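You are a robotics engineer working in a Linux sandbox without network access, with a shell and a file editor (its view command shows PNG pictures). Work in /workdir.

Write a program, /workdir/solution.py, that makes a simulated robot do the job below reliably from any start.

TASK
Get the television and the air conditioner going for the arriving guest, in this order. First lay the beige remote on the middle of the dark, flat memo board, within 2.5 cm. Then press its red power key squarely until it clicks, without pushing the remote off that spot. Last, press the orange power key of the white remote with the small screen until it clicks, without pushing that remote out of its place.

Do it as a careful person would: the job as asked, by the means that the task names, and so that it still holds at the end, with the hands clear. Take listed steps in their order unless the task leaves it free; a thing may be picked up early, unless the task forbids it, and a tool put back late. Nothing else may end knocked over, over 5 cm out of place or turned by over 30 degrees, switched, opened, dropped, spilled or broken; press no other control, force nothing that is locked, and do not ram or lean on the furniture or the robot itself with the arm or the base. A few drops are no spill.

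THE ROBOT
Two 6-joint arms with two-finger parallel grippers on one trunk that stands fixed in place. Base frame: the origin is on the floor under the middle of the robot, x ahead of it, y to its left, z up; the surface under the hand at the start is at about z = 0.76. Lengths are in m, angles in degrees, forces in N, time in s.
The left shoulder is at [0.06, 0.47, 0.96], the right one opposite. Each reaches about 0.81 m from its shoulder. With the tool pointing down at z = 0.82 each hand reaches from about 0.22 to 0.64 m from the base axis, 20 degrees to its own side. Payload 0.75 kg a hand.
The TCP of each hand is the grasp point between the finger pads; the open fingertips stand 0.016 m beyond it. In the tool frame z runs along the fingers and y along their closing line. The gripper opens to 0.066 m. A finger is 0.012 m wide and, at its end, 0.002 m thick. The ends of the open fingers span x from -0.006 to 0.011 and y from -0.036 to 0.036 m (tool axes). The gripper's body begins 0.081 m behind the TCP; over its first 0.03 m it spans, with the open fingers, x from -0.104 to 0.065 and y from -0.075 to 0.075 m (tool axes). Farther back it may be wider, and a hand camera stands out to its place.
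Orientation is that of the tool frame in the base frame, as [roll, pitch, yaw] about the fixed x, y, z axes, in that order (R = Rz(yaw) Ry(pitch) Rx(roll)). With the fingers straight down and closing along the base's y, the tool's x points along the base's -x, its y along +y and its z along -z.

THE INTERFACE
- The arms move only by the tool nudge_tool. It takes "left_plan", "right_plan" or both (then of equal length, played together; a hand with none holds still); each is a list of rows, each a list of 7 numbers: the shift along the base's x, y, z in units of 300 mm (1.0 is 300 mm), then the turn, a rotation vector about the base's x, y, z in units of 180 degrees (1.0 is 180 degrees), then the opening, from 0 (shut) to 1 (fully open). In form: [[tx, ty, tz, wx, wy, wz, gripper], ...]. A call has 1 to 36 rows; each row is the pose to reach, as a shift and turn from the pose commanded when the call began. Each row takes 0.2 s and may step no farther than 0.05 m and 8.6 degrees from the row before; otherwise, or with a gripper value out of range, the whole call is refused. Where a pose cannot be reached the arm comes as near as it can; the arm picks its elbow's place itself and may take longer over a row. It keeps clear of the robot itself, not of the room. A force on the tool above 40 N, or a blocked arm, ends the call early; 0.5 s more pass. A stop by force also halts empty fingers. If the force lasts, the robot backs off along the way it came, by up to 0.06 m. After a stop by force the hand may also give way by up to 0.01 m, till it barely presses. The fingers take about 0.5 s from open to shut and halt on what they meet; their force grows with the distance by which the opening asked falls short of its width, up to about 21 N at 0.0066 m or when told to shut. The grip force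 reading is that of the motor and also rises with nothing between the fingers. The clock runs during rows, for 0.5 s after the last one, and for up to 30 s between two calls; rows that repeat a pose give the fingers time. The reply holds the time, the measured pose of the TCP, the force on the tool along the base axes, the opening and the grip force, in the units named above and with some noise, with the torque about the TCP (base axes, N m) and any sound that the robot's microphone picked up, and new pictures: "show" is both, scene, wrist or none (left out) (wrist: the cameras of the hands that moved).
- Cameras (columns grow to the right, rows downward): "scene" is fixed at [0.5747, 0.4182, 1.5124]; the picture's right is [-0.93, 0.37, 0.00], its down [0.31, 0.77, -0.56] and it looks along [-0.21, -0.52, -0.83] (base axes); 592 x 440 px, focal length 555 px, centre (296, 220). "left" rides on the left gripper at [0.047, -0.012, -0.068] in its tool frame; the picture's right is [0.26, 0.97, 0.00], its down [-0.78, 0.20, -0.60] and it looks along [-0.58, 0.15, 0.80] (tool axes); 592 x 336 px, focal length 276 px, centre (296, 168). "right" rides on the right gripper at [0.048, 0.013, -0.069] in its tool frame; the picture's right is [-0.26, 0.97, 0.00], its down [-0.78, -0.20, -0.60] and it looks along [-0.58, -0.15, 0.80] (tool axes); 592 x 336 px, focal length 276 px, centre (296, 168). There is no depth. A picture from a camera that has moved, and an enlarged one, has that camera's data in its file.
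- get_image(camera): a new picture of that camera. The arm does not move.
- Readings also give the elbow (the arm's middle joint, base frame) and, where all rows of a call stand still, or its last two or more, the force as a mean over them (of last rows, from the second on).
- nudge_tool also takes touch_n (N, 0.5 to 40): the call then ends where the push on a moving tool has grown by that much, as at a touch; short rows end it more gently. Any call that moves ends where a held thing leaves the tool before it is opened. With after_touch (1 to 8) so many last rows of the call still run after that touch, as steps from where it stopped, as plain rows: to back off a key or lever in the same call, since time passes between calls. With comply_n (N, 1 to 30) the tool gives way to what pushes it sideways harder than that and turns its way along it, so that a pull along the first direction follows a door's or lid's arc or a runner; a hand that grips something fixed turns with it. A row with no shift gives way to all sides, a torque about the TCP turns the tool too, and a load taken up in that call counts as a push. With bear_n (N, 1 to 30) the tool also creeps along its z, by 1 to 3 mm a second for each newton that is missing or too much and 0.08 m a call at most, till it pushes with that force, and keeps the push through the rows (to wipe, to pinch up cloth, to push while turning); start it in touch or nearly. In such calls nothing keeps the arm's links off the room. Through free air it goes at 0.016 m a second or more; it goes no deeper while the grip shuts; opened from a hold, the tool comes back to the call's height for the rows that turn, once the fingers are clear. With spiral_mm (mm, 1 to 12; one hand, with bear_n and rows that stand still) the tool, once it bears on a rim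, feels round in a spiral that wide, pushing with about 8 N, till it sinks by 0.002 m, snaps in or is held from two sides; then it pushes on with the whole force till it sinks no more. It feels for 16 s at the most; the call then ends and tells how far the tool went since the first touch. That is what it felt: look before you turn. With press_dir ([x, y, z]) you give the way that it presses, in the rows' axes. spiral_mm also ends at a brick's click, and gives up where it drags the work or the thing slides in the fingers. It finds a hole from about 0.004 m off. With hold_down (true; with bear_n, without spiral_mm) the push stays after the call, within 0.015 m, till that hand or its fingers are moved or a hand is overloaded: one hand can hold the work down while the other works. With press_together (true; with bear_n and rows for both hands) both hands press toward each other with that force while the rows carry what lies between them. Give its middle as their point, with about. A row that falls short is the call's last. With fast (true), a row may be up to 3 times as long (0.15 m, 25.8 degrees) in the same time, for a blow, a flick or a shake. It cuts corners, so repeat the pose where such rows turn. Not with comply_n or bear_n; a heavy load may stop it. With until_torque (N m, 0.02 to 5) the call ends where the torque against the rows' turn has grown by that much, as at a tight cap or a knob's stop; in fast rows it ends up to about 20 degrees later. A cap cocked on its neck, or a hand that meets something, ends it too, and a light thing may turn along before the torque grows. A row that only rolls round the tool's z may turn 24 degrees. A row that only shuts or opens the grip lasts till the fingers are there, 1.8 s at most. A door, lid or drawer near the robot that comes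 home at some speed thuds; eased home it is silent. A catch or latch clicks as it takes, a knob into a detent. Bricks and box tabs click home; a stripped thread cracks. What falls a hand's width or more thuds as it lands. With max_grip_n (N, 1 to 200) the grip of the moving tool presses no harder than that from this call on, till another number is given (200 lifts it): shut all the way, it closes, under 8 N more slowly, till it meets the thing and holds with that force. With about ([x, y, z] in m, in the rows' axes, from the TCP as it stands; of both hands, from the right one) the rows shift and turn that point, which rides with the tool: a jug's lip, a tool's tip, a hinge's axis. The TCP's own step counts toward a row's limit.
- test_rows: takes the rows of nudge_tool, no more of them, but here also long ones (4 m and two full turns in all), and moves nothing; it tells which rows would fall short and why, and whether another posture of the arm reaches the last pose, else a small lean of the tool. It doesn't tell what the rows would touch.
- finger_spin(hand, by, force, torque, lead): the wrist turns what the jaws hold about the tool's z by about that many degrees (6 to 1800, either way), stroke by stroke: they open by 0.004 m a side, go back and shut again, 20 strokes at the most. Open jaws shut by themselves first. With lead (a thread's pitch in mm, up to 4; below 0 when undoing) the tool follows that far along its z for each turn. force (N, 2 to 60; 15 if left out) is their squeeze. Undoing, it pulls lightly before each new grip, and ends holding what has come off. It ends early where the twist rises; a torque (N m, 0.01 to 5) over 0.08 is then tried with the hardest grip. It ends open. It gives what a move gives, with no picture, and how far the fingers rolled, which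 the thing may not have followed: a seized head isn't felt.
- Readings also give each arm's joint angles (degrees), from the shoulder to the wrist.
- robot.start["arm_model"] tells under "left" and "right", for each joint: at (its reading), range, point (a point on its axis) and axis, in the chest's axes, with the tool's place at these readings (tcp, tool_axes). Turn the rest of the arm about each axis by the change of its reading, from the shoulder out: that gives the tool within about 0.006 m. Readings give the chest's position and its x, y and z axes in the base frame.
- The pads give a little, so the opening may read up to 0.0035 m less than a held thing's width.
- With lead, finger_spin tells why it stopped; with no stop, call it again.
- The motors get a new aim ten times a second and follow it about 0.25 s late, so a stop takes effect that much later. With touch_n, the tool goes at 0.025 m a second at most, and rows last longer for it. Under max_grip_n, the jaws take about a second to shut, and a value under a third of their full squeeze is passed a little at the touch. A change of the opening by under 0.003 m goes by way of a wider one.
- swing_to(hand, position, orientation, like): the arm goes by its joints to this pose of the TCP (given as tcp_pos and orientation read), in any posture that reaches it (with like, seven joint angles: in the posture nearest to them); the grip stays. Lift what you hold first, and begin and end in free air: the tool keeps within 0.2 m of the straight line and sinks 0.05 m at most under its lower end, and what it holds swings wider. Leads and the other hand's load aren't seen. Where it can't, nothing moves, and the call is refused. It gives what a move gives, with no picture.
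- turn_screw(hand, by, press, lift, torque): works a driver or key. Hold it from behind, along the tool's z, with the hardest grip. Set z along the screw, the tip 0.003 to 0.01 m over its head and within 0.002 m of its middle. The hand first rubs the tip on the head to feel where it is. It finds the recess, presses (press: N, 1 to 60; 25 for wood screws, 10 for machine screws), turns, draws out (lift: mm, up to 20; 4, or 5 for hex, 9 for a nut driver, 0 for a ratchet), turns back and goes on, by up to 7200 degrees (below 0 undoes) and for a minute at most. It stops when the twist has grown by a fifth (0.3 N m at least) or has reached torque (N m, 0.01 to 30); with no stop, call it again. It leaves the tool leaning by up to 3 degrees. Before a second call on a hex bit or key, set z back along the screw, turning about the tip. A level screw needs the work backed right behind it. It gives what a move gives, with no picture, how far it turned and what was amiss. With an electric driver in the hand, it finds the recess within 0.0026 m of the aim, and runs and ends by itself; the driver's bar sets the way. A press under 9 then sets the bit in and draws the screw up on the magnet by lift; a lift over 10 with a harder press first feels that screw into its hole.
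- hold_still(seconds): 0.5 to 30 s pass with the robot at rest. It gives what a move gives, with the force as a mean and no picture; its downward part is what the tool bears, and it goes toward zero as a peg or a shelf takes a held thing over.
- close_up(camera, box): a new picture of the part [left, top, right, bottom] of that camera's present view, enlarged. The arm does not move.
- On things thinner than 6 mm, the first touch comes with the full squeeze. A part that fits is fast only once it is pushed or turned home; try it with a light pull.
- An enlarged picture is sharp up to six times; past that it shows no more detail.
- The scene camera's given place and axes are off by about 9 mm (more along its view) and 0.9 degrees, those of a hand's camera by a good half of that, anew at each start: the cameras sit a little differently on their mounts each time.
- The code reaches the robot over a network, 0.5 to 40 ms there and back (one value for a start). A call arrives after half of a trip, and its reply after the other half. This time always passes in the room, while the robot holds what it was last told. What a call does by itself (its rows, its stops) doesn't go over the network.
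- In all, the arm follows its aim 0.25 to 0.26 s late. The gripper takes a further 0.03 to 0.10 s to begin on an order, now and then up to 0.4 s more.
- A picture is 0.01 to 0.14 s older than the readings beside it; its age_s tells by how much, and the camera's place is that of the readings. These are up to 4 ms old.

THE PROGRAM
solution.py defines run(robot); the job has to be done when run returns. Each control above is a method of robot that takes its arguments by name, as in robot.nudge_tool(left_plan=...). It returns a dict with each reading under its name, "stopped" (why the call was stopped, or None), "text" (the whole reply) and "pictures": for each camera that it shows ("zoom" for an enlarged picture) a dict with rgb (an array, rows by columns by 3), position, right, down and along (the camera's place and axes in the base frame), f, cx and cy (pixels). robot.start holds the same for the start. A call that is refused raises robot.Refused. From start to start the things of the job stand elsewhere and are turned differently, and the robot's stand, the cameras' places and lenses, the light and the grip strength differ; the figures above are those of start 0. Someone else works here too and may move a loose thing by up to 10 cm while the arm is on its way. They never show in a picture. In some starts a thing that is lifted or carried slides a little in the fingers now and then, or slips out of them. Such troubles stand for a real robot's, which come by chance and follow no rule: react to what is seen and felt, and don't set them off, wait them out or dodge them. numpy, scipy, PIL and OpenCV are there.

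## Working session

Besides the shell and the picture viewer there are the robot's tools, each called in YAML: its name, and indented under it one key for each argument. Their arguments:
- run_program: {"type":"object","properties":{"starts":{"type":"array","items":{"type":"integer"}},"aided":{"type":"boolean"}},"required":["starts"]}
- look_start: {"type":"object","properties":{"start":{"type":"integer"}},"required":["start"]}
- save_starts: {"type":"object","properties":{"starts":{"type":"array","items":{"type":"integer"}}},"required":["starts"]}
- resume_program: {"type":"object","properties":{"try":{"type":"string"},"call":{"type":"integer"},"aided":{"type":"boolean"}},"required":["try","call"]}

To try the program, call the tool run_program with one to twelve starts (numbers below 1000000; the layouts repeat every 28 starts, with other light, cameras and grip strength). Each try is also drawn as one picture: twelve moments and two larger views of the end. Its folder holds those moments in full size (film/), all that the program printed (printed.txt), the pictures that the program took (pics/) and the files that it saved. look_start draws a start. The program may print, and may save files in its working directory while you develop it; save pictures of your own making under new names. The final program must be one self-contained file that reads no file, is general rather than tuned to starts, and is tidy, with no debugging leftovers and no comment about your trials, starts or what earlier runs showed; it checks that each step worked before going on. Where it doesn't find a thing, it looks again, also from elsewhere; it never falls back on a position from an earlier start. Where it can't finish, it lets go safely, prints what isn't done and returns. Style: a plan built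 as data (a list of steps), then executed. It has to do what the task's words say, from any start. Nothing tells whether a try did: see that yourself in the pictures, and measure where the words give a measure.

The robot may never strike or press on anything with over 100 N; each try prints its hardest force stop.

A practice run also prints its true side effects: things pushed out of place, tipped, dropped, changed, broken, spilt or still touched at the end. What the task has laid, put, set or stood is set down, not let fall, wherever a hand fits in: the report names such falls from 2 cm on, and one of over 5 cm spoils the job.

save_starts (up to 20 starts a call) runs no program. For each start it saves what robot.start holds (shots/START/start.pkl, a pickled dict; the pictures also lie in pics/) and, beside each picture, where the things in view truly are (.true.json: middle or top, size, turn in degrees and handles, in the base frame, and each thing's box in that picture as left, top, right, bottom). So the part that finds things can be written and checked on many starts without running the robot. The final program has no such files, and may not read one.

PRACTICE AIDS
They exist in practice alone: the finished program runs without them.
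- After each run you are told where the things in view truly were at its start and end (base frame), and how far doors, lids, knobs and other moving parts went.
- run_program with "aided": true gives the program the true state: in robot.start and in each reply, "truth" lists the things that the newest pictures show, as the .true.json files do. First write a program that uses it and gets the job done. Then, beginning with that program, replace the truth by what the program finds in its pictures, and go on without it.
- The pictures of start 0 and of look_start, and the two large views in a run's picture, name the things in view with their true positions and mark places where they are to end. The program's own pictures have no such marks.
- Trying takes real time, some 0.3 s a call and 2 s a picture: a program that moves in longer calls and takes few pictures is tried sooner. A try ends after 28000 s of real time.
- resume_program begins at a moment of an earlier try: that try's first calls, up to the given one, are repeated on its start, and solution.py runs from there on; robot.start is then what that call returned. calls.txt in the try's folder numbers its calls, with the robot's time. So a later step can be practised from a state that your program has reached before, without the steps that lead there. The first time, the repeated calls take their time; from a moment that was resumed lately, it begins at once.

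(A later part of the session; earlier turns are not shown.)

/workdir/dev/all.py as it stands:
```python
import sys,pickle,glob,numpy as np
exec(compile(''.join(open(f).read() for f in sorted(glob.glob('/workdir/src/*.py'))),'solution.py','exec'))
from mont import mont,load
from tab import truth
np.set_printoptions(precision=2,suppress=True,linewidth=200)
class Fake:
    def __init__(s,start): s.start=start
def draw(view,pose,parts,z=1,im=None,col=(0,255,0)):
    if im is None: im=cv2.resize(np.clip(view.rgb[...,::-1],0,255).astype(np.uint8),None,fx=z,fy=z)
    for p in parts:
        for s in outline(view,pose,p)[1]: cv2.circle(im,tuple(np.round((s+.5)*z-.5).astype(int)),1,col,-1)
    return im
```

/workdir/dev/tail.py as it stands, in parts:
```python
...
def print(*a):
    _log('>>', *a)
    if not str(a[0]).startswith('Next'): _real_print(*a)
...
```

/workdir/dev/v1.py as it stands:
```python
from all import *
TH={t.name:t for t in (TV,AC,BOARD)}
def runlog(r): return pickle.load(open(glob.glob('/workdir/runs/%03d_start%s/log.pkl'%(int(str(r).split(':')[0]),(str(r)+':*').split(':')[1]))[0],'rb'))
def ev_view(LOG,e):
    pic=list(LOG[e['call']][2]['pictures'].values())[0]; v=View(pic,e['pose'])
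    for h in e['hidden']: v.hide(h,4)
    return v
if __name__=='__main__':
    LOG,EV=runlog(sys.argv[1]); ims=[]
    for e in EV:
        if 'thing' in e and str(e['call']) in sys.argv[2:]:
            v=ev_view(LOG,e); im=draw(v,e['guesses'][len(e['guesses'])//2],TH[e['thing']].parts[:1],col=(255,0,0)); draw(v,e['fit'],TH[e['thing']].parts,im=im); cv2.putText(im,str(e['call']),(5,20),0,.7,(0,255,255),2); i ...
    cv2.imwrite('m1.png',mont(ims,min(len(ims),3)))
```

run_program:
  starts: [76,77,78,79,80,81,82,83,85,89]
  aided: true

```text
start 76: the program ran to its end; ended at 256 s after 104 calls; force stops 0; side effects: none; picture: runs/027_start76/film.png
truly, at the start (base frame, m): TV remote middle [0.612, -0.141, 0.768], turned 90.0 degrees; memo board middle [0.432, 0.014, 0.764], turned -99.0 degrees; air conditioner power key middle [0.605, 0.128, 0.778], slid to -0.0 (shut 0.0, open 0.002); air conditioner remote middle [0.611, 0.097, 0.769], turned 173.0 degrees; lid middle [0.35, 0.22, 0.931], turned 70.0 degrees; lid middle [0.345, 0.29, 0.931], turned 85.0 degrees; night light middle [0.315, 0.06, 0.835], turned 90.0 degrees; water bottle middle [0.35, 0.22, 0.847], turned 70.0 degrees; lid middle [0.35, 0.36, 0.931], turned 100.0 degrees; water bottle middle [0.345, 0.29, 0.847], turned 85.0 degrees; water bottle middle [0.35, 0.36, 0.847], turned 100.0 degrees; warmer key middle [0.601, 0.09, 0.778], slid to -0.0 (shut 0.0, open 0.002); swing key middle [0.603, 0.109, 0.778], slid to -0.0 (shut 0.0, open 0.002); water bottle middle [0.345, 0.43, 0.847], turned 115.0 degrees; display light key middle [0.607, 0.149, 0.778], slid to -0.0 (shut 0.0, open 0.002); cooler key middle [0.62, 0.088, 0.778], slid to -0.0 (shut 0.0, open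 0.002)
truly, at the end (base frame, m): TV remote middle [0.432, 0.014, 0.775], turned 141.0 degrees; memo board middle [0.432, 0.014, 0.764], turned -99.0 degrees; TV power key middle [0.48, 0.057, 0.784], slid to -0.0 (shut 0.0, open 0.002); air conditioner power key middle [0.606, 0.127, 0.778], slid to -0.0 (shut 0.0, open 0.002); air conditioner remote middle [0.612, 0.096, 0.769], turned 173.0 degrees; lid middle [0.345, 0.29, 0.931], turned 85.0 degrees; water bottle middle [0.35, 0.36, 0.847], turned 100.0 degrees; lid middle [0.35, 0.22, 0.931], turned 70.0 degrees; water bottle middle [0.345, 0.29, 0.847], turned 85.0 degrees; water bottle middle [0.35, 0.22, 0.847], turned 70.0 degrees; wooden tray middle [0.46, -0.415, 0.791], turned 90.0 degrees
truly, parts that move: air conditioner power key slides from 0 (shut) to 2 (open) mm: -0 at the start, -0 to 1.5 on the way, -0 at the end; warmer key slides from 0 (shut) to 2 (open) mm: -0 at the start, -0 to -0 on the way, -0 at the end; swing key slides from 0 (shut) to 2 (open) mm: -0 at the start, -0 to -0 on the way, -0 at the end; display light key slides from 0 (shut) to 2 (open) mm: -0 at the start, -0 to -0 on the way, -0 at the end; cooler key slides from 0 (shut) to 2 (open) mm: -0 at the start, -0 to -0 on the way, -0 at the end; TV power key slides from 0 (shut) to 2 (open) mm: -0 at the start, -0 to 1.5 on the way, -0 at the end; volume up key slides from 0 (shut) to 2 (open) mm: -0 at the start, -0 to -0 on the way, -0 at the end; TV menu key slides from 0 (shut) to 2 (open) mm: -0 at the start, -0 to -0 on the way, -0 at the end
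Done: the beige remote lies on the memo board and both power keys have clicked.

start 77: the program ran to its end; ended at 359 s after 177 calls; force stops 0; side effects: none; picture: runs/027_start77/film.png
truly, at the start (base frame, m): TV remote middle [0.582, -0.163, 0.768], turned 90.0 degrees; memo board middle [0.53, -0.018, 0.764], turned 99.0 degrees; TV power key middle [0.645, -0.174, 0.776], slid to -0.0 (shut 0.0, open 0.002); air conditioner power key middle [0.567, 0.12, 0.778], slid to -0.0 (shut 0.0, open 0.002); air conditioner remote middle [0.574, 0.151, 0.769], turned -30.0 degrees; lid middle [0.4, 0.22, 0.931], turned 70.0 degrees; night light middle [0.365, 0.06, 0.835], turned 90.0 degrees; lid middle [0.395, 0.29, 0.931], turned 85.0 degrees; water bottle middle [0.4, 0.22, 0.847], turned 70.0 degrees; water bottle middle [0.395, 0.29, 0.847], turned 85.0 degrees; wooden tray middle [0.51, -0.415, 0.791], turned 90.0 degrees; channel down key middle [0.618, -0.175, 0.776], slid to -0.0 (shut 0.0, open 0.002); last channel key middle [0.618, -0.163, 0.776], slid to -0.0 (shut 0.0, open 0.002); volume down key middle [0.618, -0.152, 0.776], slid to -0.0 (shut 0.0, open 0.002); channel up key middle [0.63, -0.175, 0.776], slid to -0.0 (shut 0.0, open 0.002); TV menu key middle [0.63, -0.163, 0.776], slid to -0.0 (shut 0.0, open 0.002)
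truly, at the end (base frame, m): TV remote middle [0.542, -0.021, 0.775], turned -61.0 degrees; memo board middle [0.53, -0.018, 0.764], turned 99.0 degrees; TV power key middle [0.482, -0.042, 0.784], slid to -0.0 (shut 0.0, open 0.002); air conditioner power key middle [0.568, 0.119, 0.778], slid to -0.0 (shut 0.0, open 0.002); air conditioner remote middle [0.575, 0.15, 0.769], turned -30.0 degrees; lid middle [0.395, 0.29, 0.931], turned 85.0 degrees; water bottle middle [0.4, 0.36, 0.847], turned 100.0 degrees; lid middle [0.4, 0.22, 0.931], turned 70.0 degrees; water bottle middle [0.395, 0.29, 0.847], turned 85.0 degrees; water bottle middle [0.4, 0.22, 0.847], turned 70.0 degrees
truly, parts that move: TV power key slides from 0 (shut) to 2 (open) mm: -0 at the start, -0 to 1.5 on the way, -0 at the end; air conditioner power key slides from 0 (shut) to 2 (open) mm: -0 at the start, -0 to 1.5 on the way, -0 at the end; channel down key slides from 0 (shut) to 2 (open) mm: -0 at the start, -0 to -0 on the way, -0 at the end; last channel key slides from 0 (shut) to 2 (open) mm: -0 at the start, -0 to -0 on the way, -0 at the end; volume down key slides from 0 (shut) to 2 (open) mm: -0 at the start, -0 to -0 on the way, -0 at the end; channel up key slides from 0 (shut) to 2 (open) mm: -0 at the start, -0 to 0.1 on the way, -0 at the end; TV menu key slides from 0 (shut) to 2 (open) mm: -0 at the start, -0 to -0 on the way, -0 at the end; sleep key slides from 0 (shut) to 2 (open) mm: -0 at the start, -0 to -0 on the way, -0 at the end
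Setback: the right arm was stopped: stopped in row 24 (right hand): the held thing left the tool; the commanded pose is now the measured one
Done: the beige remote lies on the memo board and both power keys have clicked.

start 78: the program ran to its end; ended at 234 s after 108 calls; force stops 0; side effects: none; picture: runs/027_start78/film.png
truly, at the start (base frame, m): TV remote middle [0.619, -0.129, 0.768], turned 90.0 degrees; memo board middle [0.504, -0.04, 0.764], turned -89.0 degrees; TV power key middle [0.682, -0.14, 0.776], slid to -0.0 (shut 0.0, open 0.002); air conditioner power key middle [0.432, 0.167, 0.778], slid to -0.0 (shut 0.0, open 0.002); air conditioner remote middle [0.436, 0.136, 0.769], turned 170.0 degrees; lid middle [0.35, 0.22, 0.931], turned 70.0 degrees; night light middle [0.315, 0.06, 0.835], turned 90.0 degrees; water bottle middle [0.35, 0.22, 0.847], turned 70.0 degrees; warmer key middle [0.425, 0.13, 0.778], slid to -0.0 (shut 0.0, open 0.002); swing key middle [0.429, 0.148, 0.778], slid to -0.0 (shut 0.0, open 0.002); cooler key middle [0.444, 0.126, 0.778], slid to -0.0 (shut 0.0, open 0.002); lid middle [0.345, 0.29, 0.931], turned 85.0 degrees; fan speed key middle [0.447, 0.145, 0.778], slid to -0.0 (shut 0.0, open 0.002); mode key middle [0.451, 0.164, 0.778], slid to -0.0 (shut 0.0, open 0.002); display light key middle [0.436, 0.188, 0.778], slid to -0.0 (shut 0.0, open 0.002); sleep key middle [0.454, 0.185, 0.778], slid to -0.0 (shut 0.0, open 0.002)
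truly, at the end (base frame, m): TV remote middle [0.508, -0.037, 0.775], turned 71.0 degrees; memo board middle [0.504, -0.04, 0.764], turned -89.0 degrees; TV power key middle [0.565, -0.067, 0.784], slid to -0.0 (shut 0.0, open 0.002); air conditioner power key middle [0.432, 0.167, 0.778], slid to -0.0 (shut 0.0, open 0.002); air conditioner remote middle [0.436, 0.136, 0.769], turned 170.0 degrees; lid middle [0.345, 0.29, 0.931], turned 85.0 degrees; water bottle middle [0.35, 0.36, 0.847], turned 100.0 degrees; lid middle [0.35, 0.22, 0.931], turned 70.0 degrees; water bottle middle [0.345, 0.29, 0.847], turned 85.0 degrees; water bottle middle [0.35, 0.22, 0.847], turned 70.0 degrees; wooden tray middle [0.46, -0.415, 0.791], turned 90.0 degrees; plain slipper middle [0.499, 0.39, 0.775]
truly, parts that move: TV power key slides from 0 (shut) to 2 (open) mm: -0 at the start, -0 to 1.5 on the way, -0 at the end; air conditioner power key slides from 0 (shut) to 2 (open) mm: -0 at the start, -0 to 1.5 on the way, -0 at the end; warmer key slides from 0 (shut) to 2 (open) mm: -0 at the start, -0 to -0 on the way, -0 at the end; swing key slides from 0 (shut) to 2 (open) mm: -0 at the start, -0 to -0 on the way, -0 at the end; cooler key slides from 0 (shut) to 2 (open) mm: -0 at the start, -0 to -0 on the way, -0 at the end; fan speed key slides from 0 (shut) to 2 (open) mm: -0 at the start, -0 to -0 on the way, -0 at the end; mode key slides from 0 (shut) to 2 (open) mm: -0 at the start, -0 to -0 on the way, -0 at the end; display light key slides from 0 (shut) to 2 (open) mm: -0 at the start, -0 to -0 on the way, -0 at the end
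Done: the beige remote lies on the memo board and both power keys have clicked.

start 79: the program ran to its end; ended at 379 s after 186 calls; force stops 0; side effects: none; picture: runs/027_start79/film.png
truly, at the start (base frame, m): TV remote middle [0.539, -0.173, 0.768], turned 90.0 degrees; memo board middle [0.511, 0.007, 0.764], turned -179.0 degrees; TV power key middle [0.602, -0.184, 0.776], slid to -0.0 (shut 0.0, open 0.002); air conditioner power key middle [0.455, 0.153, 0.778], slid to -0.0 (shut 0.0, open 0.002); air conditioner remote middle [0.486, 0.157, 0.769], turned -100.0 degrees; lid middle [0.35, 0.22, 0.931], turned 70.0 degrees; night light middle [0.315, 0.06, 0.835], turned 90.0 degrees; lid middle [0.345, 0.29, 0.931], turned 85.0 degrees; water bottle middle [0.35, 0.22, 0.847], turned 70.0 degrees; TV remote key 0 middle [0.503, -0.173, 0.776], slid to -0.0 (shut 0.0, open 0.002); TV remote key 9 middle [0.52, -0.185, 0.776], slid to -0.0 (shut 0.0, open 0.002); TV remote key 8 middle [0.52, -0.173, 0.776], slid to -0.0 (shut 0.0, open 0.002); TV remote key 7 middle [0.52, -0.162, 0.776], slid to -0.0 (shut 0.0, open 0.002); TV remote key 6 middle [0.537, -0.185, 0.776], slid to -0.0 (shut 0.0, open 0.002); TV remote key 5 middle [0.537, -0.173, 0.776], slid to -0.0 (shut 0.0, open 0.002); TV remote key 4 middle [0.537, -0.162, 0.776], slid to -0.0 (shut 0.0, open 0.002)
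truly, at the end (base frame, m): TV remote middle [0.503, 0.009, 0.775], turned 170.0 degrees; memo board middle [0.511, 0.007, 0.764], turned -180.0 degrees; TV power key middle [0.525, 0.07, 0.784], slid to -0.0 (shut 0.0, open 0.002); air conditioner power key middle [0.455, 0.152, 0.778], slid to -0.0 (shut 0.0, open 0.002); air conditioner remote middle [0.487, 0.156, 0.769], turned -100.0 degrees; lid middle [0.345, 0.43, 0.931], turned 115.0 degrees; lid middle [0.35, 0.36, 0.931], turned 100.0 degrees; lid middle [0.345, 0.29, 0.931], turned 85.0 degrees; water bottle middle [0.345, 0.43, 0.847], turned 115.0 degrees; water bottle middle [0.35, 0.36, 0.847], turned 100.0 degrees; lid middle [0.35, 0.22, 0.931], turned 70.0 degrees; tea tin middle [0.355, 0.54, 0.816], turned 90.0 degrees; water bottle middle [0.345, 0.29, 0.847], turned 85.0 degrees; water bottle middle [0.35, 0.22, 0.847], turned 70.0 degrees; wooden tray middle [0.46, -0.415, 0.791], turned 90.0 degrees
truly, parts that move: TV power key slides from 0 (shut) to 2 (open) mm: -0 at the start, -0 to 1.5 on the way, -0 at the end; air conditioner power key slides from 0 (shut) to 2 (open) mm: -0 at the start, -0 to 1.5 on the way, -0 at the end; TV remote key 0 slides from 0 (shut) to 2 (open) mm: -0 at the start, -0 to -0 on the way, -0 at the end; TV remote key 9 slides from 0 (shut) to 2 (open) mm: -0 at the start, -0 to -0 on the way, -0 at the end; TV remote key 8 slides from 0 (shut) to 2 (open) mm: -0 at the start, -0 to -0 on the way, -0 at the end; TV remote key 7 slides from 0 (shut) to 2 (open) mm: -0 at the start, -0 to -0 on the way, -0 at the end; TV remote key 6 slides from 0 (shut) to 2 (open) mm: -0 at the start, -0 to -0 on the way, -0 at the end; TV remote key 5 slides from 0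 (shut) to 2 (open) mm: -0 at the start, -0 to -0 on the way, -0 at the end
Done: the beige remote lies on the memo board and both power keys have clicked.

start 80: the program ran to its end; ended at 402 s after 198 calls; force stops 0; side effects: none; picture: runs/027_start80/film.png
truly, at the start (base frame, m): TV remote middle [0.579, -0.064, 0.768], turned 90.0 degrees; memo board middle [0.391, 0.106, 0.764], turned -161.0 degrees; air conditioner power key middle [0.616, 0.229, 0.778], slid to -0.0 (shut 0.0, open 0.002); air conditioner remote middle [0.585, 0.224, 0.769], turned 82.0 degrees; night light middle [0.315, 0.16, 0.835], turned 90.0 degrees; lid middle [0.35, 0.32, 0.931], turned 70.0 degrees; water bottle middle [0.35, 0.32, 0.847], turned 70.0 degrees; water bottle middle [0.345, 0.39, 0.847], turned 85.0 degrees; cooler key middle [0.576, 0.216, 0.778], slid to -0.0 (shut 0.0, open 0.002); warmer key middle [0.578, 0.235, 0.778], slid to -0.0 (shut 0.0, open 0.002); fan speed key middle [0.594, 0.213, 0.778], slid to -0.0 (shut 0.0, open 0.002); swing key middle [0.597, 0.232, 0.778], slid to -0.0 (shut 0.0, open 0.002); mode key middle [0.613, 0.21, 0.778], slid to -0.0 (shut 0.0, open 0.002); sleep key middle [0.634, 0.207, 0.778], slid to -0.0 (shut 0.0, open 0.002); display light key middle [0.637, 0.226, 0.778], slid to -0.0 (shut 0.0, open 0.002); slipper sleeve middle [0.5, 0.479, 0.769]
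truly, at the end (base frame, m): TV remote middle [0.39, 0.108, 0.775], turned 179.0 degrees; memo board middle [0.391, 0.106, 0.764], turned -161.0 degrees; TV power key middle [0.402, 0.17, 0.784], slid to -0.0 (shut 0.0, open 0.002); air conditioner power key middle [0.616, 0.229, 0.778], slid to -0.0 (shut 0.0, open 0.002); air conditioner remote middle [0.585, 0.224, 0.769], turned 82.0 degrees; lid middle [0.35, 0.32, 0.931], turned 70.0 degrees; water bottle middle [0.345, 0.39, 0.847], turned 85.0 degrees; water bottle middle [0.35, 0.32, 0.847], turned 70.0 degrees; night light middle [0.315, 0.16, 0.835], turned 90.0 degrees; wooden tray middle [0.46, -0.315, 0.791], turned 90.0 degrees; plain slipper middle [0.499, 0.49, 0.775]
truly, parts that move: air conditioner power key slides from 0 (shut) to 2 (open) mm: -0 at the start, -0 to 1.5 on the way, -0 at the end; cooler key slides from 0 (shut) to 2 (open) mm: -0 at the start, -0 to -0 on the way, -0 at the end; warmer key slides from 0 (shut) to 2 (open) mm: -0 at the start, -0 to -0 on the way, -0 at the end; fan speed key slides from 0 (shut) to 2 (open) mm: -0 at the start, -0 to -0 on the way, -0 at the end; swing key slides from 0 (shut) to 2 (open) mm: -0 at the start, -0 to -0 on the way, -0 at the end; mode key slides from 0 (shut) to 2 (open) mm: -0 at the start, -0 to -0 on the way, -0 at the end; sleep key slides from 0 (shut) to 2 (open) mm: -0 at the start, -0 to -0 on the way, -0 at the end; display light key slides from 0 (shut) to 2 (open) mm: -0 at the start, -0 to -0 on the way, -0 at the end
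Setback: the right arm was stopped: stopped in row 2 (right hand): the held thing left the tool; the commanded pose is now the measured one
Setback: the right arm was stopped: stopped in row 13 (right hand): the held thing left the tool; the commanded pose is now the measured one
Done: the beige remote lies on the memo board and both power keys have clicked.

start 81: the program ran to its end; ended at 226 s after 105 calls; force stops 0; side effects: none; picture: runs/027_start81/film.png
truly, at the start (base frame, m): TV remote middle [0.464, -0.074, 0.768], turned 90.0 degrees; memo board middle [0.464, 0.049, 0.764], turned 102.0 degrees; TV power key middle [0.527, -0.085, 0.776], slid to -0.0 (shut 0.0, open 0.002); air conditioner power key middle [0.521, 0.218, 0.778], slid to -0.0 (shut 0.0, open 0.002); air conditioner remote middle [0.493, 0.203, 0.769], turned 101.0 degrees; lid middle [0.35, 0.27, 0.931], turned 70.0 degrees; night light middle [0.315, 0.11, 0.835], turned 90.0 degrees; lid middle [0.345, 0.34, 0.931], turned 85.0 degrees; water bottle middle [0.35, 0.27, 0.847], turned 70.0 degrees; TV remote key 0 middle [0.428, -0.074, 0.776], slid to -0.0 (shut 0.0, open 0.002); TV remote key 9 middle [0.445, -0.086, 0.776], slid to -0.0 (shut 0.0, open 0.002); lid middle [0.35, 0.41, 0.931], turned 100.0 degrees; TV remote key 8 middle [0.445, -0.074, 0.776], slid to -0.0 (shut 0.0, open 0.002); TV remote key 7 middle [0.445, -0.063, 0.776], slid to -0.0 (shut 0.0, open 0.002); water bottle middle [0.345, 0.34, 0.847], turned 85.0 degrees; TV remote key 6 middle [0.462, -0.086, 0.776], slid to -0.0 (shut 0.0, open 0.002)
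truly, at the end (base frame, m): TV remote middle [0.469, 0.05, 0.775], turned 133.0 degrees; memo board middle [0.464, 0.049, 0.764], turned 102.0 degrees; TV power key middle [0.523, 0.085, 0.784], slid to -0.0 (shut 0.0, open 0.002); air conditioner power key middle [0.521, 0.218, 0.778], slid to -0.0 (shut 0.0, open 0.002); air conditioner remote middle [0.493, 0.203, 0.769], turned 101.0 degrees; lid middle [0.35, 0.41, 0.931], turned 100.0 degrees; lid middle [0.345, 0.34, 0.931], turned 85.0 degrees; lid middle [0.35, 0.27, 0.931], turned 70.0 degrees; water bottle middle [0.35, 0.41, 0.847], turned 100.0 degrees; water bottle middle [0.345, 0.34, 0.847], turned 85.0 degrees; water bottle middle [0.35, 0.27, 0.847], turned 70.0 degrees; wooden tray middle [0.46, -0.365, 0.791], turned 90.0 degrees; plain slipper middle [0.499, 0.44, 0.775]
truly, parts that move: TV power key slides from 0 (shut) to 2 (open) mm: -0 at the start, -0 to 1.5 on the way, -0 at the end; air conditioner power key slides from 0 (shut) to 2 (open) mm: -0 at the start, -0 to 1.5 on the way, -0 at the end; TV remote key 0 slides from 0 (shut) to 2 (open) mm: -0 at the start, -0 to -0 on the way, -0 at the end; TV remote key 9 slides from 0 (shut) to 2 (open) mm: -0 at the start, -0 to -0 on the way, -0 at the end; TV remote key 8 slides from 0 (shut) to 2 (open) mm: -0 at the start, -0 to -0 on the way, -0 at the end; TV remote key 7 slides from 0 (shut) to 2 (open) mm: -0 at the start, -0 to -0 on the way, -0 at the end; TV remote key 6 slides from 0 (shut) to 2 (open) mm: -0 at the start, -0 to -0 on the way, -0 at the end; cooler key slides from 0 (shut) to 2 (open) mm: -0 at the start, -0 to -0 on the way, -0 at the end
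Done: the beige remote lies on the memo board and both power keys have clicked.

start 82: the program ran to its end; ended at 257 s after 109 calls; force stops 0; side effects: none; picture: runs/027_start82/film.png
truly, at the start (base frame, m): TV remote middle [0.62, -0.154, 0.768], turned 90.0 degrees; memo board middle [0.533, -0.006, 0.764], turned -72.0 degrees; air conditioner power key middle [0.394, 0.13, 0.778], slid to -0.0 (shut 0.0, open 0.002); air conditioner remote middle [0.424, 0.14, 0.769], turned -89.0 degrees; lid middle [0.4, 0.22, 0.931], turned 70.0 degrees; lid middle [0.395, 0.29, 0.931], turned 85.0 degrees; night light middle [0.365, 0.06, 0.835], turned 90.0 degrees; water bottle middle [0.4, 0.22, 0.847], turned 70.0 degrees; lid middle [0.4, 0.36, 0.931], turned 100.0 degrees; water bottle middle [0.395, 0.29, 0.847], turned 85.0 degrees; sleep key middle [0.373, 0.149, 0.778], slid to -0.0 (shut 0.0, open 0.002); display light key middle [0.373, 0.13, 0.778], slid to -0.0 (shut 0.0, open 0.002); mode key middle [0.394, 0.149, 0.778], slid to -0.0 (shut 0.0, open 0.002); fan speed key middle [0.413, 0.149, 0.778], slid to -0.0 (shut 0.0, open 0.002); swing key middle [0.413, 0.13, 0.778], slid to -0.0 (shut 0.0, open 0.002); cooler key middle [0.432, 0.15, 0.778], slid to -0.0 (shut 0.0, open 0.002)
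truly, at the end (base frame, m): TV remote middle [0.535, -0.005, 0.775], turned 168.0 degrees; memo board middle [0.533, -0.006, 0.764], turned -72.0 degrees; TV power key middle [0.558, 0.054, 0.784], slid to -0.0 (shut 0.0, open 0.002); air conditioner power key middle [0.394, 0.13, 0.778], slid to -0.0 (shut 0.0, open 0.002); air conditioner remote middle [0.424, 0.14, 0.769], turned -89.0 degrees; lid middle [0.395, 0.43, 0.931], turned 115.0 degrees; lid middle [0.4, 0.36, 0.931], turned 100.0 degrees; lid middle [0.395, 0.29, 0.931], turned 85.0 degrees; lid middle [0.405, 0.54, 0.867], turned 90.0 degrees; water bottle middle [0.395, 0.43, 0.847], turned 115.0 degrees; water bottle middle [0.4, 0.36, 0.847], turned 100.0 degrees; tea tin middle [0.405, 0.54, 0.816], turned 90.0 degrees; lid middle [0.4, 0.22, 0.931], turned 70.0 degrees; water bottle middle [0.395, 0.29, 0.847], turned 85.0 degrees; water bottle middle [0.4, 0.22, 0.847], turned 70.0 degrees; mug middle [0.47, 0.67, 0.807], turned 60.0 degrees
truly, parts that move: air conditioner power key slides from 0 (shut) to 2 (open) mm: -0 at the start, -0 to 1.5 on the way, -0 at the end; sleep key slides from 0 (shut) to 2 (open) mm: -0 at the start, -0 to -0 on the way, -0 at the end; display light key slides from 0 (shut) to 2 (open) mm: -0 at the start, -0 to -0 on the way, -0 at the end; mode key slides from 0 (shut) to 2 (open) mm: -0 at the start, -0 to -0 on the way, -0 at the end; fan speed key slides from 0 (shut) to 2 (open) mm: -0 at the start, -0 to -0 on the way, -0 at the end; swing key slides from 0 (shut) to 2 (open) mm: -0 at the start, -0 to -0 on the way, -0 at the end; cooler key slides from 0 (shut) to 2 (open) mm: -0 at the start, -0 to -0 on the way, -0 at the end; TV power key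 slides from 0 (shut) to 2 (open) mm: -0 at the start, -0 to 1.5 on the way, -0 at the end
Done: the beige remote lies on the memo board and both power keys have clicked.

start 83: the program ran to its end; ended at 236 s after 108 calls; force stops 0; side effects: none; picture: runs/027_start83/film.png
truly, at the start (base frame, m): TV remote middle [0.412, -0.11, 0.768], turned 90.0 degrees; memo board middle [0.594, -0.087, 0.764], turned 147.0 degrees; TV power key middle [0.475, -0.121, 0.776], slid to -0.0 (shut 0.0, open 0.002); air conditioner power key middle [0.601, 0.157, 0.778], slid to -0.0 (shut 0.0, open 0.002); air conditioner remote middle [0.573, 0.142, 0.769], turned 101.0 degrees; lid middle [0.35, 0.22, 0.931], turned 70.0 degrees; lid middle [0.345, 0.29, 0.931], turned 85.0 degrees; night light middle [0.315, 0.06, 0.835], turned 90.0 degrees; water bottle middle [0.35, 0.22, 0.847], turned 70.0 degrees; water bottle middle [0.345, 0.29, 0.847], turned 85.0 degrees; lid middle [0.35, 0.36, 0.931], turned 100.0 degrees; TV remote key 9 middle [0.393, -0.122, 0.776], slid to -0.0 (shut 0.0, open 0.002); TV remote key 6 middle [0.41, -0.122, 0.776], slid to -0.0 (shut 0.0, open 0.002); TV remote key 0 middle [0.376, -0.11, 0.776], slid to -0.0 (shut 0.0, open 0.002); TV remote key 8 middle [0.393, -0.11, 0.776], slid to -0.0 (shut 0.0, open 0.002); TV remote key 3 middle [0.427, -0.122, 0.776], slid to -0.0 (shut 0.0, open 0.002)
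truly, at the end (base frame, m): TV remote middle [0.596, -0.081, 0.775], turned -23.0 degrees; memo board middle [0.594, -0.087, 0.764], turned 147.0 degrees; TV power key middle [0.562, -0.135, 0.784], slid to -0.0 (shut 0.0, open 0.002); air conditioner power key middle [0.6, 0.157, 0.778], slid to -0.0 (shut 0.0, open 0.002); air conditioner remote middle [0.573, 0.142, 0.769], turned 101.0 degrees; lid middle [0.35, 0.36, 0.931], turned 100.0 degrees; lid middle [0.345, 0.29, 0.931], turned 85.0 degrees; water bottle middle [0.345, 0.43, 0.847], turned 115.0 degrees; water bottle middle [0.35, 0.36, 0.847], turned 100.0 degrees; lid middle [0.35, 0.22, 0.931], turned 70.0 degrees; water bottle middle [0.345, 0.29, 0.847], turned 85.0 degrees; water bottle middle [0.35, 0.22, 0.847], turned 70.0 degrees; wooden tray middle [0.46, -0.415, 0.791], turned 90.0 degrees
truly, parts that move: TV power key slides from 0 (shut) to 2 (open) mm: -0 at the start, -0 to 1.5 on the way, -0 at the end; air conditioner power key slides from 0 (shut) to 2 (open) mm: -0 at the start, -0 to 1.5 on the way, -0 at the end; TV remote key 9 slides from 0 (shut) to 2 (open) mm: -0 at the start, -0 to -0 on the way, -0 at the end; TV remote key 6 slides from 0 (shut) to 2 (open) mm: -0 at the start, -0 to -0 on the way, -0 at the end; TV remote key 0 slides from 0 (shut) to 2 (open) mm: -0 at the start, -0 to -0 on the way, -0 at the end; TV remote key 8 slides from 0 (shut) to 2 (open) mm: -0 at the start, -0 to -0 on the way, -0 at the end; TV remote key 3 slides from 0 (shut) to 2 (open) mm: -0 at the start, -0 to -0 on the way, -0 at the end; warmer key slides from 0 (shut) to 2 (open) mm: -0 at the start, -0 to -0 on the way, -0 at the end
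Done: the beige remote lies on the memo board and both power keys have clicked.

start 85: the program ran to its end; ended at 325 s after 147 calls; force stops 0; side effects: none; picture: runs/027_start85/film.png
truly, at the start (base frame, m): TV remote middle [0.627, -0.203, 0.768], turned 90.0 degrees; memo board middle [0.578, -0.064, 0.764], turned -66.0 degrees; air conditioner power key middle [0.473, 0.075, 0.778], slid to -0.0 (shut 0.0, open 0.002); air conditioner remote middle [0.5, 0.09, 0.769], turned -78.0 degrees; lid middle [0.35, 0.12, 0.931], turned 70.0 degrees; lid middle [0.345, 0.19, 0.931], turned 85.0 degrees; water bottle middle [0.35, 0.12, 0.847], turned 70.0 degrees; water bottle middle [0.345, 0.19, 0.847], turned 85.0 degrees; night light middle [0.315, -0.04, 0.835], turned 90.0 degrees; lid middle [0.35, 0.26, 0.931], turned 100.0 degrees; sleep key middle [0.448, 0.089, 0.778], slid to -0.0 (shut 0.0, open 0.002); display light key middle [0.452, 0.07, 0.778], slid to -0.0 (shut 0.0, open 0.002); water bottle middle [0.35, 0.26, 0.847], turned 100.0 degrees; mode key middle [0.469, 0.093, 0.778], slid to -0.0 (shut 0.0, open 0.002); fan speed key middle [0.487, 0.097, 0.778], slid to -0.0 (shut 0.0, open 0.002); swing key middle [0.491, 0.078, 0.778], slid to -0.0 (shut 0.0, open 0.002)
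truly, at the end (base frame, m): TV remote middle [0.579, -0.063, 0.775], turned -56.0 degrees; memo board middle [0.578, -0.064, 0.764], turned -66.0 degrees; TV power key middle [0.521, -0.09, 0.784], slid to -0.0 (shut 0.0, open 0.002); air conditioner power key middle [0.472, 0.074, 0.778], slid to -0.0 (shut 0.0, open 0.002); air conditioner remote middle [0.5, 0.09, 0.769], turned -78.0 degrees; lid middle [0.345, 0.33, 0.931], turned 115.0 degrees; lid middle [0.355, 0.44, 0.867], turned 90.0 degrees; lid middle [0.35, 0.26, 0.931], turned 100.0 degrees; tea tin middle [0.355, 0.44, 0.816], turned 90.0 degrees; water bottle middle [0.345, 0.33, 0.847], turned 115.0 degrees; lid middle [0.345, 0.19, 0.931], turned 85.0 degrees; water bottle middle [0.35, 0.26, 0.847], turned 100.0 degrees; mug middle [0.42, 0.57, 0.807], turned 60.0 degrees; water bottle middle [0.345, 0.19, 0.847], turned 85.0 degrees; lid middle [0.35, 0.12, 0.931], turned 70.0 degrees; wooden tray middle [0.46, -0.515, 0.791], turned 90.0 degrees
truly, parts that move: air conditioner power key slides from 0 (shut) to 2 (open) mm: -0 at the start, -0 to 1.5 on the way, -0 at the end; sleep key slides from 0 (shut) to 2 (open) mm: -0 at the start, -0 to -0 on the way, -0 at the end; display light key slides from 0 (shut) to 2 (open) mm: -0 at the start, -0 to -0 on the way, -0 at the end; mode key slides from 0 (shut) to 2 (open) mm: -0 at the start, -0 to -0 on the way, -0 at the end; fan speed key slides from 0 (shut) to 2 (open) mm: -0 at the start, -0 to -0 on the way, -0 at the end; swing key slides from 0 (shut) to 2 (open) mm: -0 at the start, -0 to -0 on the way, -0 at the end; TV power key slides from 0 (shut) to 2 (open) mm: -0 at the start, -0 to 1.5 on the way, -0 at the end; TV remote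 key 0 slides from 0 (shut) to 2 (open) mm: -0 at the start, -0 to -0 on the way, -0 at the end
Done: the beige remote lies on the memo board and both power keys have clicked.

start 89: the program ran to its end; ended at 485 s after 229 calls; force stops 0; side effects: none; picture: runs/027_start89/film.png
truly, at the start (base frame, m): TV remote middle [0.6, -0.193, 0.768], turned 90.0 degrees; memo board middle [0.516, -0.063, 0.764], turned 114.0 degrees; air conditioner power key middle [0.53, 0.083, 0.778], slid to -0.0 (shut 0.0, open 0.002); air conditioner remote middle [0.499, 0.076, 0.769], turned 85.0 degrees; lid middle [0.4, 0.17, 0.931], turned 70.0 degrees; lid middle [0.395, 0.24, 0.931], turned 85.0 degrees; water bottle middle [0.4, 0.17, 0.847], turned 70.0 degrees; night light middle [0.365, 0.01, 0.835], turned 90.0 degrees; water bottle middle [0.395, 0.24, 0.847], turned 85.0 degrees; lid middle [0.4, 0.31, 0.931], turned 100.0 degrees; water bottle middle [0.4, 0.31, 0.847], turned 100.0 degrees; warmer key middle [0.492, 0.086, 0.778], slid to -0.0 (shut 0.0, open 0.002); cooler key middle [0.49, 0.067, 0.778], slid to -0.0 (shut 0.0, open 0.002); lid middle [0.395, 0.38, 0.931], turned 115.0 degrees; swing key middle [0.511, 0.085, 0.778], slid to -0.0 (shut 0.0, open 0.002); fan speed key middle [0.509, 0.066, 0.778], slid to -0.0 (shut 0.0, open 0.002)
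truly, at the end (base frame, m): TV remote middle [0.592, -0.044, 0.775], turned -54.0 degrees; memo board middle [0.593, -0.042, 0.764], turned 114.0 degrees; TV power key middle [0.535, -0.072, 0.784], slid to -0.0 (shut 0.0, open 0.002); air conditioner power key middle [0.531, 0.082, 0.778], slid to -0.0 (shut 0.0, open 0.002); air conditioner remote middle [0.5, 0.075, 0.769], turned 85.0 degrees; lid middle [0.395, 0.38, 0.931], turned 115.0 degrees; lid middle [0.4, 0.31, 0.931], turned 100.0 degrees; lid middle [0.405, 0.49, 0.867], turned 90.0 degrees; water bottle middle [0.395, 0.38, 0.847], turned 115.0 degrees; lid middle [0.395, 0.24, 0.931], turned 85.0 degrees; tea tin middle [0.405, 0.49, 0.816], turned 90.0 degrees; water bottle middle [0.4, 0.31, 0.847], turned 100.0 degrees; lid middle [0.4, 0.17, 0.931], turned 70.0 degrees; water bottle middle [0.395, 0.24, 0.847], turned 85.0 degrees; mug middle [0.47, 0.62, 0.807], turned 60.0 degrees; water bottle middle [0.4, 0.17, 0.847], turned 70.0 degrees
truly, parts that move: air conditioner power key slides from 0 (shut) to 2 (open) mm: -0 at the start, -0 to 1.5 on the way, -0 at the end; warmer key slides from 0 (shut) to 2 (open) mm: -0 at the start, -0 to -0 on the way, -0 at the end; cooler key slides from 0 (shut) to 2 (open) mm: -0 at the start, -0 to -0 on the way, -0 at the end; swing key slides from 0 (shut) to 2 (open) mm: -0 at the start, -0 to -0 on the way, -0 at the end; fan speed key slides from 0 (shut) to 2 (open) mm: -0 at the start, -0 to -0 on the way, -0 at the end; TV power key slides from 0 (shut) to 2 (open) mm: -0 at the start, -0 to 1.5 on the way, -0 at the end; mode key slides from 0 (shut) to 2 (open) mm: -0 at the start, -0 to -0 on the way, -0 at the end; volume down key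 slides from 0 (shut) to 2 (open) mm: -0 at the start, -0 to -0 on the way, -0 at the end
Setback: the right arm was stopped: stopped in row 5 (right hand): the held thing left the tool; the commanded pose is now the measured one
Setback: the right arm was stopped: stopped in row 5 (right hand): the held thing left the tool; the commanded pose is now the measured one
Done: the beige remote lies on the memo board and both power keys have clicked.
```

```bash
cd /workdir/dev; python3 x9.py 27 | cut -c1-90; grep -c " NO " ../runs/027*/log.txt | tr '\n' ' '; grep -h "NOT SEEN" ../runs/027*/log.txt; python3 - <<'E'
from v1 import *
LOG,EV=runlog('27:77')
for i,(n,k,r) in enumerate(LOG):
    t=[(t['name'],round(t['now']*1e3,2)) for t in r.get('truth',[]) if abs(t.get('now',0))>2e-5]
    if t: print(i,t,r.get('heard'))
E
grep -v "steer\|  bear\|glide\|fit .* OK" ../runs/027_start77/log.txt | sed -n 14,200p | cut -c1-200
```

```text
027_start76 77 left beige 18 15 sink 0.5 moved [ 0.  1. -2.] travel 1.5 click [0.1 0.8 0. 
027_start76 96 left white 20 15 sink 0.3 moved [ 0.  0. -1.] travel 1.5 click [-0.6  0.   
027_start77 150 right beige 18 15 sink -0.9 moved [ 0.  0. -2.] travel 1.5 click [ 0.3 -0.
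027_start77 169 left white 18 -15 sink 0.9 moved [ 1.  0. -1.] travel 1.5 click [ 0.1 -1.2
027_start78 77 right beige 20 15 sink 0.3 moved [ 1.  0. -2.] travel 1.5 click [ 0.7 -0.1 
027_start78 99 left white 18 -15 sink 1.7 moved [-1.  1. -1.] travel 1.5 click [-0.3 -0.5 
027_start79 156 left beige 18 15 sink 0.4 moved [ 0.  0. -2.] travel 1.5 click [ 0.1 -0.2 
027_start79 178 left white 18 -15 sink 2.0 moved [-1.  0. -1.] travel 1.5 click [-0.7 -0. 
027_start80 171 left beige 18 -15 sink 1.1 moved [-1.  0. -2.] travel 1.5 click [-1.1  0. 
027_start80 190 left white 18 -15 sink 1.9 moved [ 0.  0. -1.] travel 1.5 click [ 0.2 -0.7
027_start81 76 left beige 18 15 sink 1.4 moved [ 0.  0. -2.] travel 1.5 click [ 0.1 -0.7  
027_start81 97 left white 18 15 sink 1.3 moved [-1.  0. -1.] travel 1.5 click [0.6 0.1 0. 
027_start82 76 left beige 23 -15 sink -0.2 moved [ 0.  0. -2.] travel 1.5 click [0.2 0.3 0
027_start82 100 left white 23 -21 sink 1.3 moved [ 0.  1. -1.] travel 1.5 click [ 1.  -0.3
027_start83 80 right beige 18 15 sink -0.2 moved [ 2.  1. -2.] travel 1.5 click [-0.3  0.4
027_start83 100 left white 18 15 sink 0.4 moved [-1.  0. -1.] travel 1.5 click [0.2 0.3 0.
027_start85 118 right beige 18 -15 sink -0.5 moved [ 0. -1. -2.] travel 1.5 click [-0.2 -0
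027_start85 139 left white 18 -15 sink 1.5 moved [-1.  0. -1.] travel 1.5 click [ 0.4 -0.3
027_start89 200 right beige 18 -15 sink -1.5 moved [ 0.  0. -2.] travel 1.5 click [0.1 0.9
027_start89 221 left white 18 15 sink 0.3 moved [ 0.  0. -1.] travel 1.5 click [0.5 0.9 0.
../runs/027_start76/log.txt:0 ../runs/027_start77/log.txt:0 ../runs/027_start78/log.txt:0 ../runs/027_start79/log.txt:1 ../runs/027_start80/log.txt:0 ../runs/027_start81/log.txt:0 ../runs/027_start82/log.txt:0 ../runs/027_start83/log.txt:0 ../runs/027_start85/log.txt:0 ../runs/027_start89/log.txt:0 [79 183]   NOT SEEN memo board
150 [('TV power key', 1.5), ('channel up key', 0.1)] click
169 [('air conditioner power key', 1.5)] click
[21 54] >> Next: lay the beige remote on the middle of the memo board
[21 54] CARRY 1s right cost 49 along 0 lean 19 roll -12 -> [ 440. -120.] yaw -20 lift 26 last False
[22 71]   jaws right 0.046 0.046
[24 78]   travel right err [ 1.2  1.2  4.   0.1 -0.9 -0.2] F [-11.   -7.9   1.4]
[25 78]   anchor right [ 8.1 -0.4  1.7 -0.3  0.3  2.1] shift [-7.5  1.2  1.7] bias [ 3.3  2.7 -5.1]
[27 80]   anchor right [-1.8  2.   3.5  0.1  1.3 -0.4] shift [-7.3 -0.8 -2. ] bias [ 3.2  1.3 -4.6]
[29 83]   anchor right [-0.3  0.2  0.6 -0.1  0.3 -0.2] shift [-7.3 -1.1 -2.6] bias [ 3.3  1.1 -4.4]
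[29 83]  approached right beige remote slant 19 roll -12 joints [ 37.9  72.8  27.4 -22.5  75.2  36.1]
[30 84]   lineup [-0.1  0.7  0. ] h 19.2 of 19
[31 84]   anchor right [ 0.2  0.3 -0.3  0.  -0.   0.1] shift [-7.4 -1.4 -2.3] bias [ 3.3  1.1 -4.4]
[39 94]   jaws right 0 0.0394
[40 94]   hold [-0.6 -1.2  0.  -0.3  0.1 -0.6] 0.0394
[41 97]   rise [ 575.5 -155.9  798.1]
[43 99]   hold [-0.1  0.   0.1 -0.  -0.1 -0. ] 0.0394
[46 107]   hold [ 0.  -0.   0.   0.1 -0.  -0.1] 0.0394
[49 113]   lineup [-0.5  0.1  0. ] h 6.9 of 8
[56 122]   jaws right 0.046 0.0461
[57 124]   rise [ 444.  -108.1  813.8]
[59 131]   travel right err [-3.6 -0.1  7.7  0.4 -1.9 -0. ] F [8.1 2.1 6.9]
[63 131] SURVEY 12s  beige [ 439.8 -119.6  760. ] -20 (err [-5.2  2.4]) memo  [525.5 -15.  760. ] 9 (err [-4.5  3. ]) white [570.6 154.1 760. ] 60 (err [-3.4  3.1]) gap 135.2 4
[63 131] >> Next: lay the beige remote on the middle of the memo board
[63 131] CARRY 1s right cost 24 along -0 lean 26 roll -6 -> [525.5 -15. ] yaw -131 lift 26 last True
[63 131]   jaws right 0.046 0.0461
[66 154]   travel right err [-1.8  0.8 -0.8  0.2  0.   0.1] F [-16.1 -10.6   0.4]
[67 154]   anchor right [ 1.5 -3.  -4.6  0.  -0.1 -0.4] shift [-8.7  1.8  2.2] bias [ 3.3  1.2 -4. ]
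[69 157]   anchor right [-4.   0.3 -1.6  0.  -0.2  0.3] shift [-4.5  1.4  3.8] bias [ 3.3  1.4 -4.3]
[71 159]   anchor right [-0.1 -0.4 -0.2  0.8 -0.6  0.2] shift [-3.9  2.5  3.9] bias [ 2.5  1.9 -4.6]
[71 159]  approached right beige remote slant 26 roll -6 joints [  34.4   64.6   45.    19.3   83.9 -135.3]
[72 160]   lineup [0.6 0.4 0. ] h 18.0 of 19
[73 160]   anchor right [-0.7  0.5 -0.9  1.  -0.1  0.2] shift [-3.2  2.8  4.8] bias [ 1.4  1.9 -4.8]
[81 170]   jaws right 0 0.0376
[82 170]   hold [-0.6  2.3  0.5 -0.4 -0.2  0.2] 0.0376
[83 173]   rise [ 446.8 -120.5  801.4]
[85 174]   hold [ 0.  0. -0.  0. -0. -0.] 0.0376
[86 181]    HEARD/STOP None stopped in row 24 (right hand): the held thing left the tool; the commanded pose is now the measured one
[87 182]   rise [477.1 -83.1 842.5]
[88 184]   jaws right 0.06 0.0599
[88 184] >> Setback: the right arm was stopped: stopped in row 24 (right hand): the held thing left the tool; the commanded pose is now the measured one
[89 186]   rise [479.8 -81.2 869.2]
[92 195]   travel right err [-1.2  3.5  8.  -1.4 -0.6  0.7] F [7.1 3.7 7.3]
[96 195] SURVEY 12s  beige [466.7 -96.3 760. ] -59 (err [-12.3  -1.3]) memo  [525.5 -15.  760. ] 9 (err [-4.5  3. ]) white [570.6 154.1 760. ] 60 (err [-3.4  3.1]) gap 100.3 4
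[96 195] >> Next: lay the beige remote on the middle of the memo board
[96 195] CARRY 1s right cost 15 along 10 lean 20 roll 0 -> [525.5 -15. ] yaw -151 lift 26 last True
[97 211]   jaws right 0.05 0.0502
[100 220]   travel right err [-0.8 -0.8  5.9  0.3 -0.5  0.1] F [ 2.  -0.6  5. ]
[101 220]   anchor right [ 8.3  2.4  6.1  1.4 -0.1 -1. ] shift [-10.8   3.1  -0.5] bias [ 0.   2.  -3.8]
[103 222]   anchor right [-1.   3.3  0.1  2.4  0.5  0.6] shift [-10.7   2.7   0.3] bias [-2.3  1.3 -4.5]
[105 224]   anchor right [-1.2  2.5 -0.4  0.4  0.   0.2] shift [-9.5  0.5  0.7] bias [-2.8  1.3 -4.7]
[105 224]  approached right beige remote slant 20 roll 0 joints [  32.8   61.4   50.9   23.2   68.2 -101.4]
[107 227]   lineup [-0.9 -0.3  0. ] h 16.8 of 19
[108 227]   anchor right [-0.1  0.7  0.5 -0.  -0.   0.1] shift [-9.4 -0.2  0.2] bias [-2.8  1.3 -4.8]
[115 236]   jaws right 0 0.0372
[116 236]   hold [-2.1 -0.5  1.3 -0.  -0.1  0.5] 0.0372
[117 239]   rise [ 477.6 -104.5  800.5]
[119 240]   hold [ 0.  0. -0. -0.  0.  0.] 0.0372
[122 249]   hold [ 0.1  0.1 -0.  -0.1  0.1  0. ] 0.0372
[122 249]   anchor right [ 1.5 -4.4 -3.6 -0.  -0.  -0.2] shift [-10.9   4.1   3.9] bias [-2.7  1.3 -4.5]
[124 254]   lineup [2.1 2.1 0. ] h 4.8 of 8
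[130 262]   jaws right 0.06 0.0604
[131 263]   rise [522.8 -10.5 830. ]
[133 271]   travel right err [ 0.9  7.1  2.9  0.6 -2.7  1.8] F [7.9 0.9 7.8]
[137 271] SURVEY 12s  beige [536.8 -18.  768. ] -151 (err [-4.2  3. ]) memo  [525.7 -14.9 760. ] 9 (err [-4.3  3.1]) white [570.6 154.1 760. ] 60 (err [-3.4  3.1]) gap 11.5 4
[137 271] >> Next: press the red power key of the beige remote
[138 285]   jaws right 0 0.0002
[140 291]   travel right err [-1.3 -1.1  2.5  0.3 -0.1 -0.7] F [5.4 3.  5.8]
[141 291]   anchor right [-4.8 -6.6 -6.  -1.4 -0.3  0.2] shift [-5.4  7.8  9.3] bias [-1.3  1.7 -4.7]
[143 294]   anchor right [-0.9  3.3  2.1 -1.2 -0.4  0.5] shift [-4.2  3.1  7. ] bias [-0.1  2.2 -5.2]
[145 296]   anchor right [-0.5  1.7 -0.9 -0.6  0.4  0.6] shift [-4.4  1.4  7.2] bias [ 0.5  1.9 -5.8]
[145 296]  approached right beige remote slant 18 roll 15 joints [40.8 62.1 46.4 14.8 59.6  0.6]
[148 300]   lineup [ 0.3 -0.9  0. ] h 14.5 of 16
[149 300]   anchor right [-0.4  0.5 -0.1 -0.3  0.3 -0.2] shift [-4.2  0.6  7.1] bias [ 0.7  1.6 -5.7]
[150 301]    HEARD/STOP click None
[151 303]   rise [487.7 -35.7 833.3]
[152 304]   rise [491.6 -32.5 860.7]
[154 312]   travel right err [-0.9  7.8  2.4  0.1 -2.1  1.5] F [8.4 3.2 7.4]
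[158 312] SURVEY 10s  beige [537.3 -17.8 768. ] -151 (err [-4.7  3.2]) memo  [525.8 -14.8 760. ] 9 (err [-4.2  3.2]) white [570.6 154.1 760. ] 60 (err [-3.4  3.1]) gap 11.9 4
[158 312] >> Next: press the orange power key of the white remote
[159 324]   jaws left 0 0.0
[161 331]   travel left err [-1.2  3.1  0.5  0.8  0.7 -0.2] F [-12.5   8.1   0.1]
[162 331]   anchor left [ 0.6 -3.  -2.2 -1.5 -0.7  0.4] shift [-6.4 -4.8  3.4] bias [ 0.7 -3.7 -2. ]
[164 333]   anchor left [ 0.5 -0.1  0.1 -0.9  0.1 -0.1] shift [-7.  -6.2  2.8] bias [ 1.7 -3.7 -1.9]
[166 336]   anchor left [ 0.3 -0.3  0.3  0.   0.1  0. ] shift [-7.4 -5.8  2.6] bias [ 1.6 -3.8 -1.9]
[166 336]  approached left white remote slant 18 roll -15 joints [-31.4  63.   44.   -6.5  57.7 -47.5]
[167 337]   lineup [ 0.1 -1.2  0. ] h 17.6 of 16
[168 337]   anchor left [ 0.1  0.3 -0.3  0.1  0.2  0.1] shift [-7.7 -6.   2.9] bias [ 1.5 -4.  -2. ]
[169 339]    HEARD/STOP click None
[170 341]   rise [573.5 120.3 829.7]
[171 342]   rise [577.1 118.1 852.1]
[173 349]   travel left err [-4.3 -3.9  1.8 -0.2 -2.2  0.1] F [ 6.9 -1.8  7.6]
[177 349] SURVEY 10s  beige [537.4 -17.8 768. ] -151 (err [-4.6  3.2]) memo  [525.8 -14.8 760. ] 9 (err [-4.2  3.2]) white [571.6 152.7 760. ] 60 (err [-3.4  2.7]) gap 11.9 4
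[177 349] >> Done: the beige remote lies on the memo board and both power keys have clicked.
```

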